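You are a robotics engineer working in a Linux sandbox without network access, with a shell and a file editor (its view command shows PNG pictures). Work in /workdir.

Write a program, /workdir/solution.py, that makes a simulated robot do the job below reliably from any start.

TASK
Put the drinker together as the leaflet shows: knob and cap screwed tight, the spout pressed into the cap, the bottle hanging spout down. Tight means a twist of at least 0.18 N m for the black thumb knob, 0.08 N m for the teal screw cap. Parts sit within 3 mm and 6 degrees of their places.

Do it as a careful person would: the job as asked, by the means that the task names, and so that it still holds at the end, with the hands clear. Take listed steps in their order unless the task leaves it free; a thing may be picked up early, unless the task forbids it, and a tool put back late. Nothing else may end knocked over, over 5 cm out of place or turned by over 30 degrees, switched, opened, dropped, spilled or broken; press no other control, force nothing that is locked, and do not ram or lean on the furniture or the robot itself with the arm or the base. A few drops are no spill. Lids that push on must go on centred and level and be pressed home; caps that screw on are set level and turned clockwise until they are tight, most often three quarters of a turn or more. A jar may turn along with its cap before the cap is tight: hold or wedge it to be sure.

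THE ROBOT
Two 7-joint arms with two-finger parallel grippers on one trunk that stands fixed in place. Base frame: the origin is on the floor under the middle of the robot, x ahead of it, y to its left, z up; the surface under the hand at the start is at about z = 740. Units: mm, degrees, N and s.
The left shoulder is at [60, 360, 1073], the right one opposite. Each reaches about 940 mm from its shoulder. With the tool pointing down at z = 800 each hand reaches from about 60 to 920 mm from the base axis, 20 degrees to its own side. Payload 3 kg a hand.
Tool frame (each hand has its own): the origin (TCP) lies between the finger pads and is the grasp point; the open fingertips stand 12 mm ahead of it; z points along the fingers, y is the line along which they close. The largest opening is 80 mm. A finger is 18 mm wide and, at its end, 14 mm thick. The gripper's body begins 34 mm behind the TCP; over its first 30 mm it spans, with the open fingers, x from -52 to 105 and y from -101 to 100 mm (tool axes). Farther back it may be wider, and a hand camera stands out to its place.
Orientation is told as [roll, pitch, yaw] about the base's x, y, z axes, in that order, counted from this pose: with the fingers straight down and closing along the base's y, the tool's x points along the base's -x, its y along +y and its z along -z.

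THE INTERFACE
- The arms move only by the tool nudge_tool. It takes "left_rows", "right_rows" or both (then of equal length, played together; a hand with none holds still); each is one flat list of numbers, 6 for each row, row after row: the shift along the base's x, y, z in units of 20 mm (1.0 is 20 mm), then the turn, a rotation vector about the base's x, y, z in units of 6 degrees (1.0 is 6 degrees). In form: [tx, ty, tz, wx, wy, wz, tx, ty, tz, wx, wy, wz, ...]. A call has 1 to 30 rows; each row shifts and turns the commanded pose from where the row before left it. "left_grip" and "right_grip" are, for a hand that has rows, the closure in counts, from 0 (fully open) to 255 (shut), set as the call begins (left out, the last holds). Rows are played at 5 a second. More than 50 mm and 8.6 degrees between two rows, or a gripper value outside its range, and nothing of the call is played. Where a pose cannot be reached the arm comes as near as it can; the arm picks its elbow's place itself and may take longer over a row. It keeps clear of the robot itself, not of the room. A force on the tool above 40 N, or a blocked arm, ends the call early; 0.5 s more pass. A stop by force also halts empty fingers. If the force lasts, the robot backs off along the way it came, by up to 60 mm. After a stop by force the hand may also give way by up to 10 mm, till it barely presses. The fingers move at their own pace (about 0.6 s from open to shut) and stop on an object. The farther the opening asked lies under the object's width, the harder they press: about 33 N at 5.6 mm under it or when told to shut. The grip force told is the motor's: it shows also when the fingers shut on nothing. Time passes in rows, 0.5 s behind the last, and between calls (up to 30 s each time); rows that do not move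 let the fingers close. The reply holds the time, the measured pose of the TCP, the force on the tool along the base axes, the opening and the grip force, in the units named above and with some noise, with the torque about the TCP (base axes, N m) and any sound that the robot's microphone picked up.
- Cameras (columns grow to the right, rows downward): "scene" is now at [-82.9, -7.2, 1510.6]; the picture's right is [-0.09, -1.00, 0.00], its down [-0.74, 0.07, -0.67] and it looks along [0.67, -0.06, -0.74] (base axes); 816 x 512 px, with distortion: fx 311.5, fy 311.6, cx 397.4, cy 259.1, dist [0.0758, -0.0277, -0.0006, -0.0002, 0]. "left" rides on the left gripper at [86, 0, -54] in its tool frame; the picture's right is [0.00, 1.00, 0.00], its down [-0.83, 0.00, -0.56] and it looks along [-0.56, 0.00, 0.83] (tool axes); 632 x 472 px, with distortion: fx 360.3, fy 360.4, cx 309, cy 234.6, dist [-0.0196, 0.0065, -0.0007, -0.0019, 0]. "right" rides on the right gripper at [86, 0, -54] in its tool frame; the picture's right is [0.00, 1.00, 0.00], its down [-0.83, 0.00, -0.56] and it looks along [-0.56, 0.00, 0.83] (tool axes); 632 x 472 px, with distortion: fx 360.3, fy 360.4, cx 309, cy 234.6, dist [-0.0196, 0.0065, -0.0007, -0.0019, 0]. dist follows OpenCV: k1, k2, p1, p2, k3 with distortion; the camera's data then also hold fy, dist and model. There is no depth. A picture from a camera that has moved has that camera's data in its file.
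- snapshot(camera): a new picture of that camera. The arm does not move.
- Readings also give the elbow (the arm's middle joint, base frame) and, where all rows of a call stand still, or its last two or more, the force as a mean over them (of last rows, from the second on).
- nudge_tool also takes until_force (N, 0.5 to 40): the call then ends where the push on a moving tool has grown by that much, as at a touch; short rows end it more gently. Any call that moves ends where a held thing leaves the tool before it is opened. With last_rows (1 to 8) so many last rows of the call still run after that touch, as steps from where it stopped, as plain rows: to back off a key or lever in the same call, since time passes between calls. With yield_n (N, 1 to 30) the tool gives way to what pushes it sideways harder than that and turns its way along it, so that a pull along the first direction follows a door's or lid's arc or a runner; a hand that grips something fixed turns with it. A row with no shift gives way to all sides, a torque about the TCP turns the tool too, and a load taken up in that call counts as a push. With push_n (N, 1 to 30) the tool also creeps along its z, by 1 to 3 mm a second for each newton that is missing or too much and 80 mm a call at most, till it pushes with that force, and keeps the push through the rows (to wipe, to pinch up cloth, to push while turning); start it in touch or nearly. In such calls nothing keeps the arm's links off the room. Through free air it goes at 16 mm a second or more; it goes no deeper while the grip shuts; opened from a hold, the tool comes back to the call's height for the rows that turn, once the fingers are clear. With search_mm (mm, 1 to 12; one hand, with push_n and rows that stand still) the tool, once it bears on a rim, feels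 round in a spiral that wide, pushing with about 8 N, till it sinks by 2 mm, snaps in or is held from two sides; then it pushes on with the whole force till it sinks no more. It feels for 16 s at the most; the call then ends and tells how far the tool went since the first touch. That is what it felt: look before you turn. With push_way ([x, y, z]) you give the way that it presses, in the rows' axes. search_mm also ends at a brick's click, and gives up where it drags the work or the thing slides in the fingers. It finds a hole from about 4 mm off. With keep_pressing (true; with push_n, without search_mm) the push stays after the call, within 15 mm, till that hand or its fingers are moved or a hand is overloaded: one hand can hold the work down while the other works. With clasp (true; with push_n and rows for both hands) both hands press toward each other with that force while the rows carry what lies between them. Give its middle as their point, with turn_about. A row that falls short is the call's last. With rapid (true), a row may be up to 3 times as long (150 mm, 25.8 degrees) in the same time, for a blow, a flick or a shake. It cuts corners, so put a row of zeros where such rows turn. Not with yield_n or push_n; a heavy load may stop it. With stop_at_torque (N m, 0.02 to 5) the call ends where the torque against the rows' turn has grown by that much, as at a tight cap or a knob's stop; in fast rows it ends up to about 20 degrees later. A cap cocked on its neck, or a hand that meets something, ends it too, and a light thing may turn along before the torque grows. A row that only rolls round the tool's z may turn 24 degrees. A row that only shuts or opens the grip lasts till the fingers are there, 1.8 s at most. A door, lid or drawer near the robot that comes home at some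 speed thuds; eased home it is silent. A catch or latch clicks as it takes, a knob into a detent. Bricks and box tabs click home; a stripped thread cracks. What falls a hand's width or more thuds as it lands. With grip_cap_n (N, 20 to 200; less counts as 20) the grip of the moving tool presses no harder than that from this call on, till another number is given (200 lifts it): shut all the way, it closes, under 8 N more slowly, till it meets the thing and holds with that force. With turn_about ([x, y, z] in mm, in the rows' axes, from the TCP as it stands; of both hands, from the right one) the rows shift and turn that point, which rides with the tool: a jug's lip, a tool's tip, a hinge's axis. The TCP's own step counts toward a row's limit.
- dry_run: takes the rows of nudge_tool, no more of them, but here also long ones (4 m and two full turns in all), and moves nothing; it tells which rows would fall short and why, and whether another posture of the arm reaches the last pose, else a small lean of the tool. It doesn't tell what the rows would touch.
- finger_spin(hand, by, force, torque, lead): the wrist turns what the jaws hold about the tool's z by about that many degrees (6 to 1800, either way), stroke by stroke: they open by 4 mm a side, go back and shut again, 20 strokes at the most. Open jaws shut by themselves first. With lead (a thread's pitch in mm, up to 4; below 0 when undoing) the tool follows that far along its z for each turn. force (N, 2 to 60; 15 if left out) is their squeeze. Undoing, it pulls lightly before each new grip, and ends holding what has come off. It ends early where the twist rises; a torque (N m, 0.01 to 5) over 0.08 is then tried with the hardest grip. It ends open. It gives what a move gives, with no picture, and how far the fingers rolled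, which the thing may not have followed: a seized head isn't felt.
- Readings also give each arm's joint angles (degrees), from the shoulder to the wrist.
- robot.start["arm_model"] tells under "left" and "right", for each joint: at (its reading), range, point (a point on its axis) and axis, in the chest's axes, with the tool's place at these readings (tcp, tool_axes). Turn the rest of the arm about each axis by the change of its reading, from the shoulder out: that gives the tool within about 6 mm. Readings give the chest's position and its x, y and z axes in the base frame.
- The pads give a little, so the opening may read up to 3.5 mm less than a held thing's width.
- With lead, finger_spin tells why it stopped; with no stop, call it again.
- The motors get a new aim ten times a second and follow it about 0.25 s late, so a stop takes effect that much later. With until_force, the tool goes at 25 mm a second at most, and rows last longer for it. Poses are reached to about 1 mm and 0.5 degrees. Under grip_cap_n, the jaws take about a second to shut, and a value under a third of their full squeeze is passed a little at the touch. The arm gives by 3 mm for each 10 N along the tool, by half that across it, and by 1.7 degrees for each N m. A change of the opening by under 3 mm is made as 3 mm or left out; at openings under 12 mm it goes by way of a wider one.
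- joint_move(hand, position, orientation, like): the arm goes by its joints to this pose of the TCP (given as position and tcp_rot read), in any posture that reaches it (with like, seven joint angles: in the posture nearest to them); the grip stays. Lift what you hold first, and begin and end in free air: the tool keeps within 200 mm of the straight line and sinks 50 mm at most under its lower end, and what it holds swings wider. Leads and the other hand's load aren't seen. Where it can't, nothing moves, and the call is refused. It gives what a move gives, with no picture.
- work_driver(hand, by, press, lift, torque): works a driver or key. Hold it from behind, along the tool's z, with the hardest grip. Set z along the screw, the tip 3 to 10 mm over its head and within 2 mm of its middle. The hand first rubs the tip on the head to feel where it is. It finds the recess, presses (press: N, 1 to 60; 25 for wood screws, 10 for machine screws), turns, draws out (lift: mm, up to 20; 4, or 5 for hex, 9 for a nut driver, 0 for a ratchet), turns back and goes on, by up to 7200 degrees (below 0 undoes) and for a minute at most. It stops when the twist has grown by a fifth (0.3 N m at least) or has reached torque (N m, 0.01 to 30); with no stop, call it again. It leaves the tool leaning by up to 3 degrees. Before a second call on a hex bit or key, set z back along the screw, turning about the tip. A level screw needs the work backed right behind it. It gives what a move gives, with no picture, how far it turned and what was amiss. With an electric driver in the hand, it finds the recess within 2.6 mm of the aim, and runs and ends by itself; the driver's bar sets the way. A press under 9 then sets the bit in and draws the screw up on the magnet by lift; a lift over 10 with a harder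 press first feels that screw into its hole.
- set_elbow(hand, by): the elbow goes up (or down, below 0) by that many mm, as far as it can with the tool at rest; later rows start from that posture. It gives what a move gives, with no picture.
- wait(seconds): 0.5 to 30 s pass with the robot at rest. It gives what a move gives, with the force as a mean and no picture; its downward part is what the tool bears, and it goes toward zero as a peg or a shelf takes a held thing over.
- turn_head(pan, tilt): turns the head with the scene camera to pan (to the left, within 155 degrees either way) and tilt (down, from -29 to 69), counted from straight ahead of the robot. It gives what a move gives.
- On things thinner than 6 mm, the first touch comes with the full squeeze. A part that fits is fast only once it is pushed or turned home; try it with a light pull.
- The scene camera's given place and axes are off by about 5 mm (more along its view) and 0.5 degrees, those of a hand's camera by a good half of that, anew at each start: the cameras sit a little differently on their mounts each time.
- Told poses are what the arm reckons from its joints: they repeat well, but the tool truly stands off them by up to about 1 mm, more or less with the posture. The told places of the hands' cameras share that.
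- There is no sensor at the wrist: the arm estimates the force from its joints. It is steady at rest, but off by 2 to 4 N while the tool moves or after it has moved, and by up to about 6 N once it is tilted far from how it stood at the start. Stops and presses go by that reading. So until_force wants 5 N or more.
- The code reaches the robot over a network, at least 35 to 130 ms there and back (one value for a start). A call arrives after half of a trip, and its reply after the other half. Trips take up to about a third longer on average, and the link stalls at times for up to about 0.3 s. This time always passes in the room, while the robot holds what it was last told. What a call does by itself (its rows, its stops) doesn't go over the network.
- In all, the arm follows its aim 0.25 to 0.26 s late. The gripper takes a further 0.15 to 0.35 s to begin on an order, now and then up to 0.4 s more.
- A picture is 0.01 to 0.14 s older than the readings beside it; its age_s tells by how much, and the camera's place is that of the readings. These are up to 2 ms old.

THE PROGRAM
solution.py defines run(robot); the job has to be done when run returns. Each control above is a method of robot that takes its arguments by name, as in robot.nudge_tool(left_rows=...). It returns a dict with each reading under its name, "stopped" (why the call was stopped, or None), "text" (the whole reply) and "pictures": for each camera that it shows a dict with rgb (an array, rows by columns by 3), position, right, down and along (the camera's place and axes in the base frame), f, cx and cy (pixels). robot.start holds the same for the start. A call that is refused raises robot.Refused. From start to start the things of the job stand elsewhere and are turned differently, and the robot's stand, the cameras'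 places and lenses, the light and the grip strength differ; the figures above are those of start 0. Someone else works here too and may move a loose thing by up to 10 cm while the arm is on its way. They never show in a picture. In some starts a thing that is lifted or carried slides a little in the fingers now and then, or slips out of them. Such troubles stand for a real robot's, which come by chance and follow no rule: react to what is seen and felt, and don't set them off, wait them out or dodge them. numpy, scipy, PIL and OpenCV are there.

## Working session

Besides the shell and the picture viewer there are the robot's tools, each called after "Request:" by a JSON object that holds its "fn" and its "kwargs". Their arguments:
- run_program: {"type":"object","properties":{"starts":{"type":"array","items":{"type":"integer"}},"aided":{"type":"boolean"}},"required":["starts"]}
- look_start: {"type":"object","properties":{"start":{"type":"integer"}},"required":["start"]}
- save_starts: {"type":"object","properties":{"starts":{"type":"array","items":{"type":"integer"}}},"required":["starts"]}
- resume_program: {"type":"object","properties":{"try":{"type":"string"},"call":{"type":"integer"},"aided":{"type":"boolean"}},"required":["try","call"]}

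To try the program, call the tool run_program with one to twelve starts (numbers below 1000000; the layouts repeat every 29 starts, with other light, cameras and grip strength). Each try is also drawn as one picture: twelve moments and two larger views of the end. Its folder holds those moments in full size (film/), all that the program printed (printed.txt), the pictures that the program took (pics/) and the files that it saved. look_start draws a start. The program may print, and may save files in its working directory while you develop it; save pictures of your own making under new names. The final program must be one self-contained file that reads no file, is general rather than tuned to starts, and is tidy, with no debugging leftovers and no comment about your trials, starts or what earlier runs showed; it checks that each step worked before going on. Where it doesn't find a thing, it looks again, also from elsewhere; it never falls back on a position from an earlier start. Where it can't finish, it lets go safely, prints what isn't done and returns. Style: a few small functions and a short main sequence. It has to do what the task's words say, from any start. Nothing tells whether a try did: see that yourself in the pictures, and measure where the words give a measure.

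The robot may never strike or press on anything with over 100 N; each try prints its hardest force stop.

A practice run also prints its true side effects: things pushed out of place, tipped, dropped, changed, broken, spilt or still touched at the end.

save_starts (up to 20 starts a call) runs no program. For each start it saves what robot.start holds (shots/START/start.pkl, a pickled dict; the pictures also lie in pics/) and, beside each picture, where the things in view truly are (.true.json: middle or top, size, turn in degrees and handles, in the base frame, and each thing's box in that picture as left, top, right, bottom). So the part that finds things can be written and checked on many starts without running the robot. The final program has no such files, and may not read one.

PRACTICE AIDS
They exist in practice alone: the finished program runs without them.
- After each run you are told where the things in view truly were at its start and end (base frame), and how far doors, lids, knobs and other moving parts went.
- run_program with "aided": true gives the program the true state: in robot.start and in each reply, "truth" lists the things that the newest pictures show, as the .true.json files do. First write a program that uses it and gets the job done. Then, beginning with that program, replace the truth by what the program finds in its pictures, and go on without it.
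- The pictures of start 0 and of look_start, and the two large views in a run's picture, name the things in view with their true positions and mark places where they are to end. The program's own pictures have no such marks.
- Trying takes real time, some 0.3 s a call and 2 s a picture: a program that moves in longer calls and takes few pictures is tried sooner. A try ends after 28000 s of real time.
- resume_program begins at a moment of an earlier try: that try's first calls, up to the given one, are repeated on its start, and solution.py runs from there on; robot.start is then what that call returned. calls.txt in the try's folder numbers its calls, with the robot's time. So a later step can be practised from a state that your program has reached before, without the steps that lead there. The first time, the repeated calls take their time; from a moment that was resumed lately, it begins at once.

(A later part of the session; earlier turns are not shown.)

```bash
cd /workdir; cat p/6_job.py
```

```text
# ---------------------------------------------------------------- taking and setting down

PLAY, HOVER, ATTEMPTS = 10, 30, 10
FIRM, STANDING, HELD = [2, 2, 1, 0.01, 0.01, 0.7], [2, 2, 0.3, 0.3, 0.3, 3], [2, 2, 2, 1, 1, 1]
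Plan = namedtuple("Plan", "cost arm grasp pose")
NO_PLAN = Plan(np.inf, None, None, None)


def axial(name, way=-1):
    """The grasps of a part with the tool along its axis, from its top or (1) from its foot; the best one first."""
    return sorted((grasp for grasp in PARTS[name].grasps if way * grasp.pose[2, 2] > 0.99), key=lambda g: g.cost)


def holds(name, poses, grasp):
    """The tool poses that hold a part so at these poses, without those that come from the side or from below."""
    tools = (np.reshape(poses, (-1, 1, 4, 4)) @ PARTS[name].twins @ grasp.pose).reshape(-1, 4, 4)
    return tools[tools[:, 2, 2] < -0.3]


def plan(cell, name, goals, grasps=None, arms=None):
    """The best arm and grasp to take a part and, if there are goals, to set it at one of them."""
    grasps, best = grasps or PARTS[name].grasps, NO_PLAN
    costs = [grasp.cost for grasp in grasps] + cell.whim(len(grasps))
    for n in np.argsort(costs):
        grasp, opening = grasps[n], grasps[n].width + PLAY
        takes = holds(name, cell.places[name], grasp)
        puts = None if goals is None else holds(name, goals, grasp)
        if (not len(takes) or goals is not None and not len(puts)
                or fingers(grasp.width + 3).gap(grasp.pose[None], SHAPES[name], SAME)[0] < 0.5):
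            continue
        for arm in arms or [arm for arm in cell.arms if not arm.load]:
            cost, pose = arm.choose(takes, opening, arm.obstacles(), costs[n] + cell.whim(len(takes)), best.cost)
            if pose is not None and goals is not None:
                cost = arm.choose(puts, opening, arm.obstacles([name]), cost, best.cost).cost
            if cost < best.cost:
                best = Plan(cost, arm, grasp, pose)
    return best


def inspect(arm, view):
    """Measures how the load sits in the fingers."""
    score, pose = in_hand(SHAPES[arm.load], arm.pose, arm.grasp.pose, arm.cell.screened([view], arm.load))
    if score < 0.5 * FOUND:
        raise Trouble(f"the {arm.load} is not held as it should be")
    swing, arm.grasp = norm(rotvec(inv(pose) @ arm.load_pose)), arm.grasp._replace(pose=inv(pose) @ arm.pose)
    if swing > 15:
        raise Trouble(f"the {arm.load} has swung in the fingers")


def clasp(arm, name, grasp, pose):
    """Shuts the fingers on a part that has this pose."""
    arm.grip(0)
    if not grasp.width - 4 < arm.read("opening") < grasp.width + 2:
        raise Trouble(f"the fingers did not close on the {name} as they should")
    x, _, z = (inv(pose @ grasp.pose) @ arm.pose)[:3, 3]
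    arm.load, arm.grasp = name, grasp._replace(pose=grasp.pose @ shift(x, 0, z))


def close_in(arm, name, grasp, tool, spread):
    """From a pose drawn back from the tool pose: looks again, goes in and grips."""
    score, pose = judge(SHAPES[name], [tool @ inv(grasp.pose)], arm.cell.screened([arm.look()], name), spread)
    if score < 0.75 * FOUND:
        raise Trouble(f"the {name} is no longer where it was")
    arm.jump(backed(pose @ grasp.pose, 22))
    if arm.line(pose @ grasp.pose, step=4, until_force=8):
        raise Trouble(f"the fingers met something on their way to the {name}")
    clasp(arm, name, grasp, pose)


def take(cell, name, way):
    """Picks a part up as planned; returns the arm that holds it."""
    _, arm, grasp, tool = way
    arm.grip(grasp.width + PLAY)
    arm.travel(backed(tool, HOVER))
    close_in(arm, name, grasp, tool, STANDING)
    del cell.places[name]
    arm.line(backed(arm.aim, HOVER), step=10)
    inspect(arm, arm.look())
    return arm


def setting(arm, name, goals, grasp):
    """The best tool pose to set a part at one of the goals with this grasp, or None."""
    tools = holds(name, goals, grasp)
    for lift in shift(z=2), SAME:
        tool = arm.choose(lift @ tools, grasp.width + PLAY, arm.obstacles(), arm.cell.whim(len(tools))).pose
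        if tool is not None:
            return inv(lift) @ tool
    return None


def bring(arm, goals, lift):
    """Carries the load to a place above one of the goals; returns that goal."""
    tool = setting(arm, arm.load, goals, arm.grasp)
    if tool is None:
        raise Trouble(f"there is no room to set the {arm.load} down")
    arm.travel(backed(tool, lift))
    return tool @ inv(arm.grasp.pose)


def align(arm, goal, base, place, offset, spread):
    """Brings the load to an offset from its goal on the base, by pictures of both; returns the goal as seen."""
    seat = inv(place) @ goal
    for _ in range(3):
        view = arm.look()
        inspect(arm, view)
        score, seen = judge(SHAPES[base], [place], arm.cell.screened([view], base), spread)
        if score < 0.5 * FOUND:
            raise Trouble(f"the {base} is no longer where it was")
        miss = inv(arm.load_pose) @ shift(*offset) @ seen @ seat
        arm.jump(shift(*offset) @ seen @ seat @ arm.grasp.pose)
        if norm(miss[:3, 3]) < 6 and norm(rotvec(miss)) < 3:
            break
    return seen @ seat


def advance(arm, goal, way=-UP):
    """Moves the load along a way until it touches at its goal; on a rim, it feels for the hole."""
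    for _ in range(3):
        arm.line(shift(*((goal - arm.load_pose)[:3, 3] @ way + 2) * way) @ arm.aim, step=2.5, until_force=6)
        miss = (goal - arm.load_pose)[:3, 3]
        if norm(np.cross(miss, way)) > 5:
            break
        if miss @ way < 3.5:
            return
        arm.play(STILL, push_n=10, push_way=way.tolist(), search_mm=4)
        arm.aim = arm.pose
    raise Trouble(f"the {arm.load} does not go into its place")


def let_go(arm):
    arm.cell.places[arm.load], arm.load = arm.load_pose, None
    arm.grip(arm.grasp.width + PLAY)
    arm.line(backed(arm.aim, HOVER), step=10)


def free_places(cell, name, anyhow=False):
    """Poses in which a part can rest, in its usual way or anyhow, at a roomy place that both arms reach."""
    spots = np.stack(np.meshgrid(range(-110, 91, 20), np.r_[-300:-150:20, 160:301:20], 10), -1).reshape(-1, 3)
    spots = carry(cell.stand, spots)
    room = np.min([shape.distance(carry(inv(pose), spots)) for shape, pose in cell.obstacles(["floor", name])], 0)
    tools = twists(np.c_[spots, 0 * spots]) @ DOWN
    ease = sum(np.minimum(arm.chain.solve(tools)[1], 10) * arm.may_go(tools) for arm in cell.arms)
    merits = np.minimum(room, 75) + 2 * ease - 0.12 * norm(spots[:, :2] - [520, 0])
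    x, y, _ = spots[np.argmax(merits + cell.whim(len(spots)))]
    shape, _, lies, _ = PARTS[name]
    return np.array([settle(shape, shift(*[x, y, 0] - shape.middle(lie)) @ lie, cell.stand)
                     for lie in lies if anyhow or np.allclose(lie[2], lies[0][2])])


def hold_out(arm):
    """Holds the load out level toward the other arm, above a free part of the board."""
    x, y, z = arm.cell.stand[:3, 3]
    spot = shift(min(x - 30, 580), y - np.copysign(150, y) + 60 * arm.sign, z + 265)
    poses = spot @ turn(x=90 * arm.sign) @ ROUND
    tool = arm.choose(poses, 80, arm.obstacles(), 8 * np.abs(poses[:, 2, 1]) + arm.cell.whim(len(poses))).pose
    if tool is None:
        raise Trouble(f"the {arm.load} cannot be held out")
    arm.travel(tool)
    inspect(arm, arm.look())


def meet(giver, grasps):
    """The other hand takes hold of the giver's load too."""
    hold_out(giver)
    name, taker, best = giver.load, giver.other, NO_PLAN
    for grasp in sorted(grasps, key=lambda grasp: grasp.cost):
        tools = giver.load_pose @ PARTS[name].twins @ grasp.pose
        costs = grasp.cost + 10 * np.abs(tools[:, :3, 1] @ giver.pose[:3, 1]) + 50 * (tools[:, 2, 2] < -0.3)
        cost, tool = taker.choose(tools, grasp.width + PLAY, taker.obstacles(together=True), costs, best.cost)
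        if cost < best.cost:
            best = Plan(cost, taker, grasp, tool)
    if best.pose is None or taker.load:
        raise Trouble(f"the other hand cannot take the {name}")
    taker.grip(best.grasp.width + 2 * PLAY)
    taker.travel(backed(best.pose, 130), together=True)
    taker.jump(backed(best.pose, 50))
    close_in(taker, name, best.grasp, best.pose, HELD)
    return taker


def withdraw(arm):
    """Opens a hand whose load the other one holds, and draws it back."""
    arm.load = None
    arm.grip(arm.grasp.width + 2 * PLAY)
    arm.line(backed(arm.aim, 110))
    return arm.other


def set_down(arm, anyhow=False):
    """Sets the load at a roomy place: the usual way up, else anyhow if that will do, else through the other hand."""
    cell, name = arm.cell, arm.load
    for goals in free_places(cell, name), free_places(cell, name, anyhow):
        if setting(arm, name, goals, arm.grasp) is not None:
            break
    else:
        goals = free_places(cell, name)
        meet(arm, [grasp for grasp in PARTS[name].grasps
                   if (goals[0] @ grasp.pose)[2, 2] < -0.8 and setting(arm.other, name, goals, grasp) is not None])
        arm = withdraw(arm)
    tool = shift(z=-4) @ bring(arm, goals, 100) @ arm.grasp.pose
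    for _ in range(3):
        if not arm.line(tool, step=3, until_force=6) or arm.pose[2, 3] < tool[2, 3] + 8:
            break
    let_go(arm)


def rearrange(cell, name):
    way = plan(cell, name, free_places(cell, name))
    way = way if way.arm else plan(cell, name, None)
    if not way.arm:
        raise Trouble(f"there is no way to take the {name}")
    set_down(take(cell, name, way))


def fetch(cell, name, goal, grasps=None, arms=None):
    """Takes a part so that it can be set at the goal; returns the arm that holds it."""
    for _ in range(3):
        locate(cell, name)
        way = plan(cell, name, goal, grasps, arms)
        if way.arm:
            return take(cell, name, way)
        rearrange(cell, name)
    raise Trouble(f"the {name} cannot be taken the right way")


def spin(arm, by, torque, lead):
    """Turns what is between the fingers clockwise and ends open; returns whether the twist rose to the torque."""
    arm.load = None
    stopped = arm.order("finger_spin", hand=arm.side, by=by, torque=torque, lead=lead)
    arm.aim = arm.pose
    return "twist" in (stopped or "")


def square_up(arm, pose):
    """Sets the open hand on an upright pose's axis, turning it as little as can be."""
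    tools = pose @ yaws(1)
    arm.jump(tools[np.argmax(tools[:, :3, 0] @ arm.pose[:3, 0])])


# ---------------------------------------------------------------- the job

def check_seat(arm, name, goal, base="stand"):
    """Looks from two sides whether a part that was let go sits at its goal on the base."""
    cell, shape, seat = arm.cell, SHAPES[name], inv(arm.cell.places[base]) @ goal
    views = close_views(cell, name, arm)
    score, pose = judge(shape, [goal, cell.places[name]], views, [1, 1, 2, 3, 3, 3])
    if score < FOUND:
        raise Trouble(f"the {name} is not in its place")
    cell.places[name] = pose
    goal = refine(SHAPES[base], cell.places[base], cell.screened(views, base), FIRM).pose @ seat
    if norm((shape.middle(pose) - shape.middle(goal)) / [2.6, 2.6, 4.2]) > 1 or angle(pose[:3, 2], goal[:3, 2]) > 4:
        raise Trouble(f"the {name} does not sit well")
    cell.places[name] = goal


def mount(cell, name, seat, lifts, base="stand", grasps=None):
    """Lowers a part onto its seat on the base, lining it up at each of the heights above that."""
    goal = cell.places[base] @ seat
    arm = cell.holder(name) or fetch(cell, name, goal, grasps)
    goal = bring(arm, goal, lifts[0] + 2)
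    for lift in lifts:
        seen = align(arm, goal, base, cell.places[base], lift * UP, FIRM)
    advance(arm, seen)
    let_go(arm)
    check_seat(arm, name, goal, base)


def fit_part(name, seat, lifts, base, cell):
    mount(cell, name, seat, lifts, base)
    cell.loose.remove(name)


def wind(arm, pose, by, torque):
    """Spins the knob and sets the hand back to a pose, so that the fingertips do not creep down onto the bracket."""
    tight = spin(arm, by, torque, STUD_PITCH)
    square_up(arm, pose)
    return tight


def screw_knob(cell):
    seat = shift(POST_X, 0, BRACKET_TOP)
    if cell.attempt:
        locate(cell, "knob")
    if "knob" not in cell.places or norm((cell.places["knob"] - cell.stand @ seat)[:3, 3]) > 8:
        mount(cell, "knob", shift(POST_X, 0, THREAD_START), [15], grasps=axial("knob"))
    _, arm, grasp, tool = plan(cell, "knob", None, axial("knob")[:1])
    if not arm:
        raise Trouble("the knob is out of reach")
    arm.grip(grasp.width + PLAY)
    arm.travel(backed(tool, HOVER))
    close_in(arm, "knob", grasp, tool, STANDING)
    tool = shift(z=(cell.stand @ seat @ grasp.pose - arm.aim)[2, 3] + 2.5) @ arm.aim
    tight = any(wind(arm, tool, 720, 0.24) for _ in range(6))
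    wind(arm, tool, 30, 0.3)
    arm.line(backed(arm.aim, HOVER), step=10)
    check_seat(arm, "knob", cell.stand @ seat)
    if not tight:
        raise Trouble("the knob does not come tight")
    cell.loose.remove("knob")


def join(arm, whole, *parts):
    """From now on the parts count as a whole, which the arm holds."""
    for name in parts:
        arm.cell.loose.remove(name)
        arm.cell.places.pop(name, None)
    arm.cell.loose.append(whole)
    arm.load = whole


def spout_arm(cell):
    """The arm on the spout's side."""
    if "spout" not in cell.places:
        locate(cell, "spout")
    return max(cell.arms, key=lambda arm: arm.sign * cell.places["spout"][1, 3])


def stand_bottle(cell, arm):
    """Sees to it that the bottle stands upright, well on the board, with room for the arm's hand to turn above it."""
    grasp = axial("capped bottle")[0]
    for _ in range(3):
        locate(cell, "bottle")
        tools = cell.places["bottle"] @ ROUND @ grasp.pose
        inside = np.abs(inv(cell.stand) @ cell.places["bottle"])[:2, 3] < BOARD_SIZE / 2 - 30
        if inside.all() and tools[0, 2, 2] < -0.99 and arm.choose(tools, 45, arm.obstacles()).cost < 12:
            if min(shape.gap(tools, *obstacle).min() for shape in (HAND, fingers(45))
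                   for obstacle in arm.obstacles(["bottle"])) > 6:
                return
        rearrange(cell, "bottle")
    raise Trouble("the bottle cannot be stood clear")


def start_cap(cell):
    """Screws the cap onto the standing bottle until that turns along, and lifts the bottle by it."""
    arm, grasp = spout_arm(cell), axial("capped bottle")[0]
    stand_bottle(cell, arm)
    fetch(cell, "cap", cell.places["bottle"] @ shift(z=CAP_ON_NECK), axial("cap"), [arm])
    goal = bring(arm, cell.places["bottle"] @ shift(z=CAP_ON_NECK), 25)
    goal = align(arm, goal, "bottle", cell.places["bottle"], 18 * UP, STANDING)
    advance(arm, goal)
    bottle, cell.places["cap"], arm.load = goal @ shift(z=-CAP_ON_NECK), goal, None
    arm.grip(grasp.width + PLAY)
    square_up(arm, bottle @ grasp.pose)
    spin(arm, 450, 0.1, NECK_PITCH)
    square_up(arm, bottle @ grasp.pose)
    clasp(arm, "cap", axial("cap")[0], arm.aim @ inv(axial("cap")[0].pose))
    del cell.places["cap"]
    arm.line(backed(arm.aim, HOVER), step=10)
    views = cell.screened([arm.look()], "bottle")
    stayed, came = (judge(SHAPES["bottle"], [pose], views, STANDING) for pose in (bottle, shift(z=HOVER) @ bottle))
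    if stayed.score > max(came.score, FOUND):
        raise Trouble("the cap has not caught the thread")
    join(arm, "capped bottle", "bottle", "cap")
    arm.grasp = grasp
    inspect(arm, views[0])


def hold_both_ends(cell, name):
    """One hand holds the bottle by its cap and the other by its foot; returns the first."""
    arm = cell.holder(name) or fetch(cell, name, None, axial(name)[:1], [spout_arm(cell)])
    if arm.by_foot:
        return meet(arm, axial(name)[:1])
    return meet(arm, axial(name, 1)[:1]).other


def screw_cap(cell):
    if "cap" in cell.loose:
        start_cap(cell)
    arm = hold_both_ends(cell, "capped bottle")
    tight = any(spin(arm, 720, 0.18, NECK_PITCH) for _ in range(3))
    holder = withdraw(arm)
    if not tight:
        raise Trouble("the cap does not come tight")
    join(holder, "shut bottle", "capped bottle")


def push_in(arm, bottle):
    """Presses the spout into the cap till it snaps; if that is not heard, a light pull has to show it fast."""
    out, arm.cell.sounds = bottle[:3, 2], ""
    tools = bottle @ shift(z=SPOUT_PRESSED) @ ROUND @ arm.grasp.pose
    costs = 20 * tools[:, 2, 2] + arm.cell.whim(len(tools))
    tool = arm.choose(shift(*20 * out) @ tools, 20, arm.obstacles(together=True), costs).pose
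    if tool is None:
        raise Trouble("the spout cannot be brought to the cap")
    arm.travel(shift(*50 * out) @ tool, together=True)
    try:
        arm.jump(tool)
        goal = align(arm, shift(*-20 * out) @ tool @ inv(arm.grasp.pose), "shut bottle", bottle, 14 * out, HELD)
        advance(arm, goal, -out)
        arm.line(shift(*-30 * out) @ arm.aim, step=2, until_force=22)
        arm.line(goal @ arm.grasp.pose, step=3)
        if "snap" not in arm.cell.sounds and not arm.line(shift(*20 * out) @ arm.aim, step=2, until_force=5):
            raise Trouble("the spout does not snap in")
    except Trouble:
        arm.line(shift(*70 * out) @ arm.aim, step=10)
        raise


def press_spout(cell):
    """One hand holds the bottle by its foot while the other, holding the spout by its tube, presses it in."""
    holder = cell.holder("shut bottle") or withdraw(hold_both_ends(cell, "shut bottle"))
    arm = fetch(cell, "spout", None, [grasp for grasp in PARTS["spout"].grasps if grasp.pose[2, 0] < -0.99][:1])
    hold_out(holder)
    push_in(arm, holder.load_pose)
    join(holder, "whole bottle", "shut bottle", "spout")
    withdraw(arm)


STEPS = {
    "find the kit": get_bearings,
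    "set the dish into its ring": partial(fit_part, "dish", shift(RING_X, 0, BASE_TOP), [19], "stand"),
    "slide the sleeve over the post": partial(fit_part, "sleeve", shift(POST_X, 0, BASE_TOP), [108], "stand"),
    "set the bracket on the post": partial(fit_part, "bracket", shift(POST_X, 0, SLEEVE_TOP), [52], "stand"),
    "screw the knob tight": screw_knob,
    "screw the cap tight": screw_cap,
    "press the spout into the cap": press_spout,
    "hang the bottle": partial(fit_part, "whole bottle", shift(RING_X - POST_X, 0, BRACKET_TOP - SLEEVE_TOP + SHOULDER)
                               @ DOWN, [75, 33], "bracket"),
}


def free_hands(cell, keep_bottle=True):
    """Opens and draws back the empty hands, and sets down what the others hold."""
    for arm in cell.arms:
        arm.aim = arm.pose
        if not arm.load:
            arm.grip(arm.read("opening") + PLAY)
            if norm((arm.pose - arm.other.pose)[:3, 3]) < 180 and arm.other.load:
                arm.line(backed(arm.aim, 110))
    for arm in sorted(cell.arms, key=lambda arm: arm.by_foot):
        if arm.load and not (keep_bottle and arm.by_foot):
            set_down(arm, anyhow=True)


def persist(cell, step):
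    """Tries a step until it works; returns whether it did."""
    for cell.attempt in range(ATTEMPTS):
        try:
            if cell.attempt:
                free_hands(cell)
            step(cell)
            return True
        except Trouble as trouble:
            print(f"Trouble: {trouble}")
    return False


def retire(cell):
    free_hands(cell, keep_bottle=False)
    for arm in cell.arms:
        arm.park()


def run(robot):
    cell, todo = Cell(robot), list(STEPS)
    while todo and persist(cell, STEPS[todo[0]]):
        todo.pop(0)
    if not persist(cell, retire):
        todo.append("clear the hands")
    print("Not done: " + ", ".join(todo) if todo else "The drinker is put together.")
```

```bash
cd /workdir; cat exp_run.py; echo ------; cat devtail.py; echo -----; cat lib.py fb.py ed.py; echo ----; cat mock.py; echo; cat ends.py tb.sh tr.sh
```

```text
_whole=run
def run(robot):
    import pickle
    b=[t for t in robot.start['truth'] if 'bottle' in t['name']]
    if not b or norm(np.array(b[0]['centre'][:2])-[702,-198])>8: return _whole(robot)
    global measure,in_hand,judge
    data=[]
    def pack(v): return dict(rgb=cv2.imencode('.png',np.uint8(v.rgb))[1],f=v.focal[0],fy=v.focal[1],cx=v.centre[0],cy=v.centre[1],dist=v.dist,pose=v.pose,green=v.green,
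        screens=[(([n for n,s in SHAPES.items() if s is sh] or [2*sh.solids[0].mid[1]-14.5])[0],P) for sh,P in v.screens])
    m0,h0=measure,in_hand
    def measure(cell,name,views):
        before=cell.places[name]; f=m0(cell,name,views)
        data.append(dict(kind='measure',name=name,views=[pack(v) for v in views],before=before,stand=cell.stand,fit=tuple(f),truth=_true(name))); return f
    def in_hand(shape,tool,grasp,views):
        f=h0(shape,tool,grasp,views)
        data.append(dict(kind='hand',views=[pack(v) for v in views],tool=tool,grasp=grasp,fit=tuple(f),truth=_true('knob'))); return f
    cell=Cell(robot); persist(cell,get_bearings)
    def once(cell):
        locate(cell,'knob')
        way=plan(cell,'knob',None,axial('knob',-1 if cell.places['knob'][2,2]>0 else 1)[:1])
        arm=take(cell,'knob',way if way.arm else plan(cell,'knob',None))
        if (arm.load_pose[2,2]>0)!=(_true('knob')['tilt']<90):
            print('wrong way up'); arm.grasp=arm.grasp._replace(pose=inv(arm.load_pose@shift(z=16.8+(3 if arm.load_pose[2,2]>0 else 3))@DOWN)@arm.pose); inspect(arm,arm.look())
        set_down(arm)
    for n in range(2): persist(cell,once)
    pickle.dump(data,open('knob.pkl','wb'))
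------


# ================= development only
import pickle as _pickle, time as _time, traceback as _tb
np.set_printoptions(precision=1, suppress=True, linewidth=200)
_NAMES={'drinker stand':'stand','teal screw cap':'cap','steel spout':'spout','drinker bottle':'bottle','ring bracket':'bracket','square wooden sleeve':'sleeve','steel drip dish':'dish','black thumb knob':'knob','drinker leaflet':'leaflet'}
def _dec(r):
    r=dict(r)
    if r.get('pictures'): r['pictures']={c:dict(p,rgb=cv2.imdecode(p['rgb'],1)) for c,p in r['pictures'].items()}
    return r
class _Rec:
    def __init__(s, robot):
        s.r, s.Refused, s.log, s.truth, s.n = robot, robot.Refused, [], {}, 0
        s.old=_pickle.load(open(_RESUME[0]+'/log.pkl','rb'))[:_RESUME[1]+1] if _RESUME and type(robot).__name__!='Replay' else None
        s.start = _dec(s.old[0][2]) if s.old else dict(robot.start); s.note('start', {}, s.start); s.out=open('trace.txt','w')
    def note(s, name, k, reply):
        for t in reply.get('truth') or []: s.truth[_NAMES.get(t['name'], t['name'])] = t
        r = dict(reply)
        if r.get('pictures'): r['pictures'] = {c: dict(p, rgb=cv2.imencode('.png', p['rgb'])[1]) for c, p in r['pictures'].items()}
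        s.log.append((name, k, r))
    def say(s,*a): print(*a,file=s.out,flush=True)
    def __getattr__(s, name):
        def call(**k):
            try:
                if s.old and len(s.log)<len(s.old):
                    n,_,reply=s.old[len(s.log)]; assert n==name,(len(s.log),n,name)
                    if isinstance(reply,str): raise s.Refused(reply)
                    reply=_dec(reply)
                else: reply = getattr(s.r, name)(**k)
            except s.Refused as e:
                s.log.append((name,k,str(e))); s.say('   REFUSED',name,k,e); raise
            s.note(name, k, reply); s.n+=1
            h = k.get('hand') or ('left' if 'left_rows' in k else 'right' if 'right_rows' in k else None)
            if h:
                o={a:b for a,b in k.items() if not a.endswith('rows') and a not in('hand','position','orientation','like')}
                extra=[x for x in reply['text'].split('\n') if not x.startswith(('stops so far','left_','right_','chest','head','time_s','left joints','right joints'))]
                s.say(f"   #{len(s.log)-1} {reply['time_s']:.0f}s {name[:5]} {h[0]}", np.array(reply[h+'_position']), np.array(reply[h+'_tcp_rot']), 'F', np.array(reply[h+'_ft_force']), 'M', reply[h+'_moment'], 'op', reply[h+'_opening'], o or '', ' | '.join(extra)[:260].replace('the force on the tool changed by as much as was asked; the commanded pose now lies on the row\'s line, as far along as the tool got','touch'))
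            elif name not in('wait','snapshot') or 'heard' in reply.get('text',''): s.say(f'   #{len(s.log)-1}',name,k,reply.get('text','')[-80:])
            return reply
        return call
def _true(name):
    t=_R.truth.get('bottle' if 'bottle' in name else name); return t
def _cmp(name,pose):
    t=_true(name)
    if t is None or pose is None: return 'no truth' if t is None else 'None'
    mid=carry(pose,np.array([[0,0,57.]]))[0] if name=='stand' else carry(pose,np.array([[0,0,50.]]))[0] if 'bottle' in name else PARTS[name].shape.middle(pose)
    return f"err {mid-t['centre']} tilt {angle(pose[:3,2],UP):.0f}/{t['tilt']} at {np.array(t['centre'])}"
_judge=judge
_judge_resting=judge_resting; _QUIET=[0]
def judge_resting(part,poses,views,stand):
    t=_time.time(); _QUIET[0]+=1; f=_judge_resting(part,poses,views,stand); _QUIET[0]-=1; return _told(part.shape,poses,views,f,t)
_in_hand=in_hand
def in_hand(shape,tool,grasp,views):
    t=_time.time(); _QUIET[0]+=1; f=_in_hand(shape,tool,grasp,views); _QUIET[0]-=1; return _told(shape,[],views,f,t)
def judge(shape,poses,views,spread,*a,**k):
    t=_time.time(); f=_judge(shape,poses,views,spread,*a,**k)
    return f if _QUIET[0] else _told(shape,poses,views,f,t)
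def _told(shape,poses,views,f,t):
    name=[n for n,p in SHAPES.items() if p is shape][0]
    _R.say(f' @{len(_R.log)-1} judge {name} n{len(poses)} v{len(views)} score {f.score:.2f}',_cmp(name,f.pose),f'{_time.time()-t:.1f}s')
    if _SHOW is not None and f.pose is not None: _SHOW.append((len(_R.log)-1,name,f,shape,[(v,list(v.screens)) for v in views]))
    return f
_plan=plan
def plan(cell,name,*a,**k):
    t=_time.time(); w=_plan(cell,name,*a,**k)
    _R.say(f' plan {name}', w.arm and f'{w.arm.side} cost {w.cost:.1f} w{w.grasp.width} at {w.grasp.pose[:3,3]} dir {w.grasp.pose[:3,2]}',f'{_time.time()-t:.1f}s'); return w
_inspect=inspect
def inspect(arm,view):
    g=arm.grasp.pose; _inspect(arm,view); d=inv(arm.grasp.pose)@g
    _R.say(f' in hand {arm.load}: origin {inv(arm.grasp.pose)[:3,3]} change {(inv(arm.grasp.pose)-inv(g))[:3,3]} turn {rotvec(d)}')
def _tinit(s,m): Exception.__init__(s,m); _R.say('!! TROUBLE',m)
Trouble.__init__=_tinit
_SHOW=None
_run=run
def run(robot):
    global _R
    _R=_Rec(robot); t=_time.time(); c=_time.process_time()
    try: _run(_R)
    except Exception: _R.say(_tb.format_exc()); print(_tb.format_exc().strip().split('\n')[-1][:200])
    print(f'real {_time.time()-t:.0f}s cpu {_time.process_time()-c:.0f}s')
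    if type(robot).__name__!='Replay': _pickle.dump(_R.log,open('log.pkl','wb'))
-----
import os,glob,time,sys,pickle
for _f in sorted(glob.glob('/workdir/p/[0-9]*.py')): exec(compile(open(_f).read(),_f,'exec'))
from mont import montage
np.set_printoptions(precision=2,suppress=True,linewidth=200)
NAMES={'drinker stand':'stand','teal screw cap':'cap','steel spout':'spout','drinker bottle':'bottle','ring bracket':'bracket','square wooden sleeve':'sleeve','steel drip dish':'dish','black thumb knob':'knob'}
def draw(view,things,s=3,pad=15,gamma=.75,full=False):
    px=np.vstack([view.pixels(sh.hull,P) for sh,P in things])
    lo=np.clip(px.min(0)-pad,0,view.limit).astype(int); hi=np.clip(px.max(0)+pad,0,view.limit).astype(int)
    if full: lo=np.zeros(2,int); hi=view.limit
    if (hi-lo).min()<4: return np.zeros((20,20,3),np.uint8)
    if s>20: s=s/(hi-lo).max()
    im=(255*(view.rgb[lo[1]:hi[1],lo[0]:hi[0],::-1]/255)**gamma).astype(np.uint8)
    im=cv2.resize(im,None,fx=s,fy=s,interpolation=cv2.INTER_CUBIC)
    for sh,P in things:
        p,t=view.edges(sh,P)
        for u in (view.pixels(p,P)-lo+.5)*s-.5: cv2.circle(im,tuple(np.round(u*16).astype(int)),10,(255,0,255),-1,cv2.LINE_AA,4)
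    return cv2.rotate(im,cv2.ROTATE_180)
from lib import *
def unpack(d):
    pic=dict(d,rgb=cv2.imdecode(d['rgb'],1))
    return View(pic,d['pose'],d['green'],[(SHAPES[n] if isinstance(n,str) else fingers(round(n)),P) for n,P in d['screens']])
def sub(f,*pairs):
    s=open(f).read()
    for a,b in pairs:
        assert s.count(a)==1,(f,a,s.count(a))
        s=s.replace(a,b)
    open(f,'w').write(s)
----
"""mock.py first last: the motion logic on random layouts with ideal perception"""
exec(open("/workdir/lib.py").read())
import traceback
START=pickle.load(open('bench/cell133.pk','rb'))['start']
class Fake:
    class Refused(Exception): pass
    def __init__(s): s.start=dict(START); s.r=dict(START); s.notes=[]; s.width=None; s.n=0
    def put(s,side,P,like):
        arm=s.cell.arms[side=='right']; j,room=arm.chain.approach(P[None],np.array([like],float),30)
        if room[0]<0: s.notes.append(f'unreach {side} {P[:3,3].round()} {np.round(roll_pitch_yaw(P@DOWN))} in {[f.name for f in traceback.extract_stack()[-7:-3]]}')
        if abs(P[1,3]-s.cell.stand[1,3])>545: s.notes.append(f'T:wall {P[1,3]-s.cell.stand[1,3]:.0f}')
        s.r[side+'_position']=P[:3,3].tolist(); s.r[side+'_tcp_rot']=roll_pitch_yaw(P@DOWN); s.r[side+'_joint angles']=j[0].tolist()
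    def reply(s,stopped=None): s.n+=1; return dict(s.r,stopped=stopped,heard='snap')
    def joint_move(s,hand,position,orientation,like):
        s.put(hand,frame(position,Rotation.from_euler('xyz',orientation,degrees=True).as_matrix().T)@DOWN,like); return s.reply()
    def nudge_tool(s,**k):
        side='left' if 'left_rows' in k else 'right'; arm=s.cell.arms[side=='right']
        w=np.reshape(k[side+'_rows'],(-1,6)).sum(0)*[20,20,20,6,6,6]
        if np.abs(w).max()>0:
            P=arm.pose; Q=turn(*w[3:])@P; Q[:3,3]=P[:3,3]+w[:3]; s.put(side,Q,arm.read('joint angles'))
        if side+'_grip' in k: g=k[side+'_grip']; s.r[side+'_opening']=s.width if g==255 else 80*(1-g/255)
        return s.reply()
    def finger_spin(s,hand,**k): s.r[hand+'_opening']=s.width+13; return s.reply('twist')
    def wait(s,**k): return s.reply()
class V:
    def __init__(s,eye): s.eye=eye; s.screens=[None,None]
Arm.look=lambda s:V((s.pose@CAMERA)[:3,3])
judge=lambda shape,poses,*a,**k:Fit(1,poses[0])
refine=lambda shape,pose,*a,**k:Fit(1,pose)
in_hand=lambda shape,tool,grasp,views:Fit(1,tool@inv(grasp))
find_loose_parts=lambda *a:None
measure=lambda cell,name,views:Fit(1,settle(SHAPES[name],cell.places[name],cell.stand))
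_clasp=clasp
def clasp(arm,name,grasp,pose): arm.cell.robot.width=grasp.width-1; _clasp(arm,name,grasp,pose)
_re=rearrange
def rearrange(cell,name): cell.robot.notes.append('re-'+name); _re(cell,name)
def _ti(s,m): Exception.__init__(s,m); ROB.notes.append('T:'+m)
Trouble.__init__=_ti
def layout(seed):
    rng=np.random.default_rng(seed); S=shift(rng.choice([473,523,523,573,573,623,623,673]),rng.choice([-90,-40,10,60,110]),757)
    P=dict(floor=S,fixtures=S,stand=S,leaflet=S@shift(rng.uniform(195,225),rng.uniform(-100,100),-17)@turn(z=rng.uniform(-8,8))@turn(y=LEAFLET_LEAN))
    span=dict(bracket=(-100,360),sleeve=(-190,350),bottle=(-320,170),dish=(-110,330),knob=(-50,340),cap=(-300,130),spout=(-330,60))
    for n,(a,b) in span.items():
        while 1:
            lie=turn(z=rng.uniform(0,360))@(turn(y=90) if n=='spout' else turn(y=-18) if n=='bracket' else SAME)
            p=settle(SHAPES[n],S@shift(rng.uniform(-140,140),rng.uniform(a,b),0)@shift(*-SHAPES[n].middle(lie))@lie,S)
            if all(SHAPES[n].gap(p[None],SHAPES[m],q)[0]>(12 if m in('fixtures','stand') else 25) for m,q in P.items() if m!='floor'): P[n]=p; break
    return P
def one(seed):
    global ROB
    ROB=Fake(); cell=ROB.cell=Cell(ROB); cell.places=layout(seed); t=time.time()
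    todo=list(STEPS)[1:]; import io,contextlib
    with contextlib.redirect_stdout(io.StringIO()):
        for a in cell.arms: a.park()
        while todo and persist(cell,STEPS[todo[0]]): todo.pop(0)
    from collections import Counter
    print(seed,cell.stand[:2,3],'OK' if not todo else 'FAIL '+todo[0],ROB.n,f'{time.time()-t:.0f}s',dict(Counter(ROB.notes)) or '',flush=True)
    return cell
if __name__=='__main__':
    for seed in range(int(sys.argv[1]),int(sys.argv[2])):
        try: one(seed)
        except Exception: print(seed,traceback.format_exc()[-400:])

import cv2,glob,sys,numpy as np
from mont import montage
ims=[];lab=[]
for d in sorted(glob.glob(f'runs/{sys.argv[1]}_*')):
    fs=sorted((f for f in glob.glob(d+'/pics/*.png') if 'scene' not in f),key=lambda f:int(f.split('/')[-1].split('_')[0]))
    im=cv2.imread(fs[-1]); ims.append(cv2.rotate(im[90:380,170:460],cv2.ROTATE_180)); lab.append(d.split('start')[1])
montage(ims,'v/a.png',4,labels=lab)
#!/bin/bash
for d in runs/$1_start*; do echo -n "${d#runs/}: "; awk '{ if (match($0,/^ *[#@][0-9]+/)) { n=substr($0,RSTART,RLENGTH); gsub(/[^0-9]/,"",n) } if (/TROUBLE/) printf "%s %s; ", n, substr($0,12,44) }' $d/trace.txt; echo; done
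#!/bin/bash
# tr.sh run from to : compact trace between call numbers
awk -v a=$2 -v b=$3 '{ if (match($0,/^ *[#@][0-9]+/)) { n=substr($0,RSTART,RLENGTH); gsub(/[^0-9]/,"",n); n+=0 } if (n>=a && n<=b) print }' runs/$1/trace.txt | sed -E 's/ M \[[^]]*\]//; s/ +/ /g; s/stops so far.*N//; s/\[ /[/g; s/ [0-9]+s (joint|nudge|finge)/ \1/; s/ [0-9.]+s$//; s/stopped in row ([0-9]+) \((left|right) hand\)/row \1/' | cut -c1-${4:-210}
```

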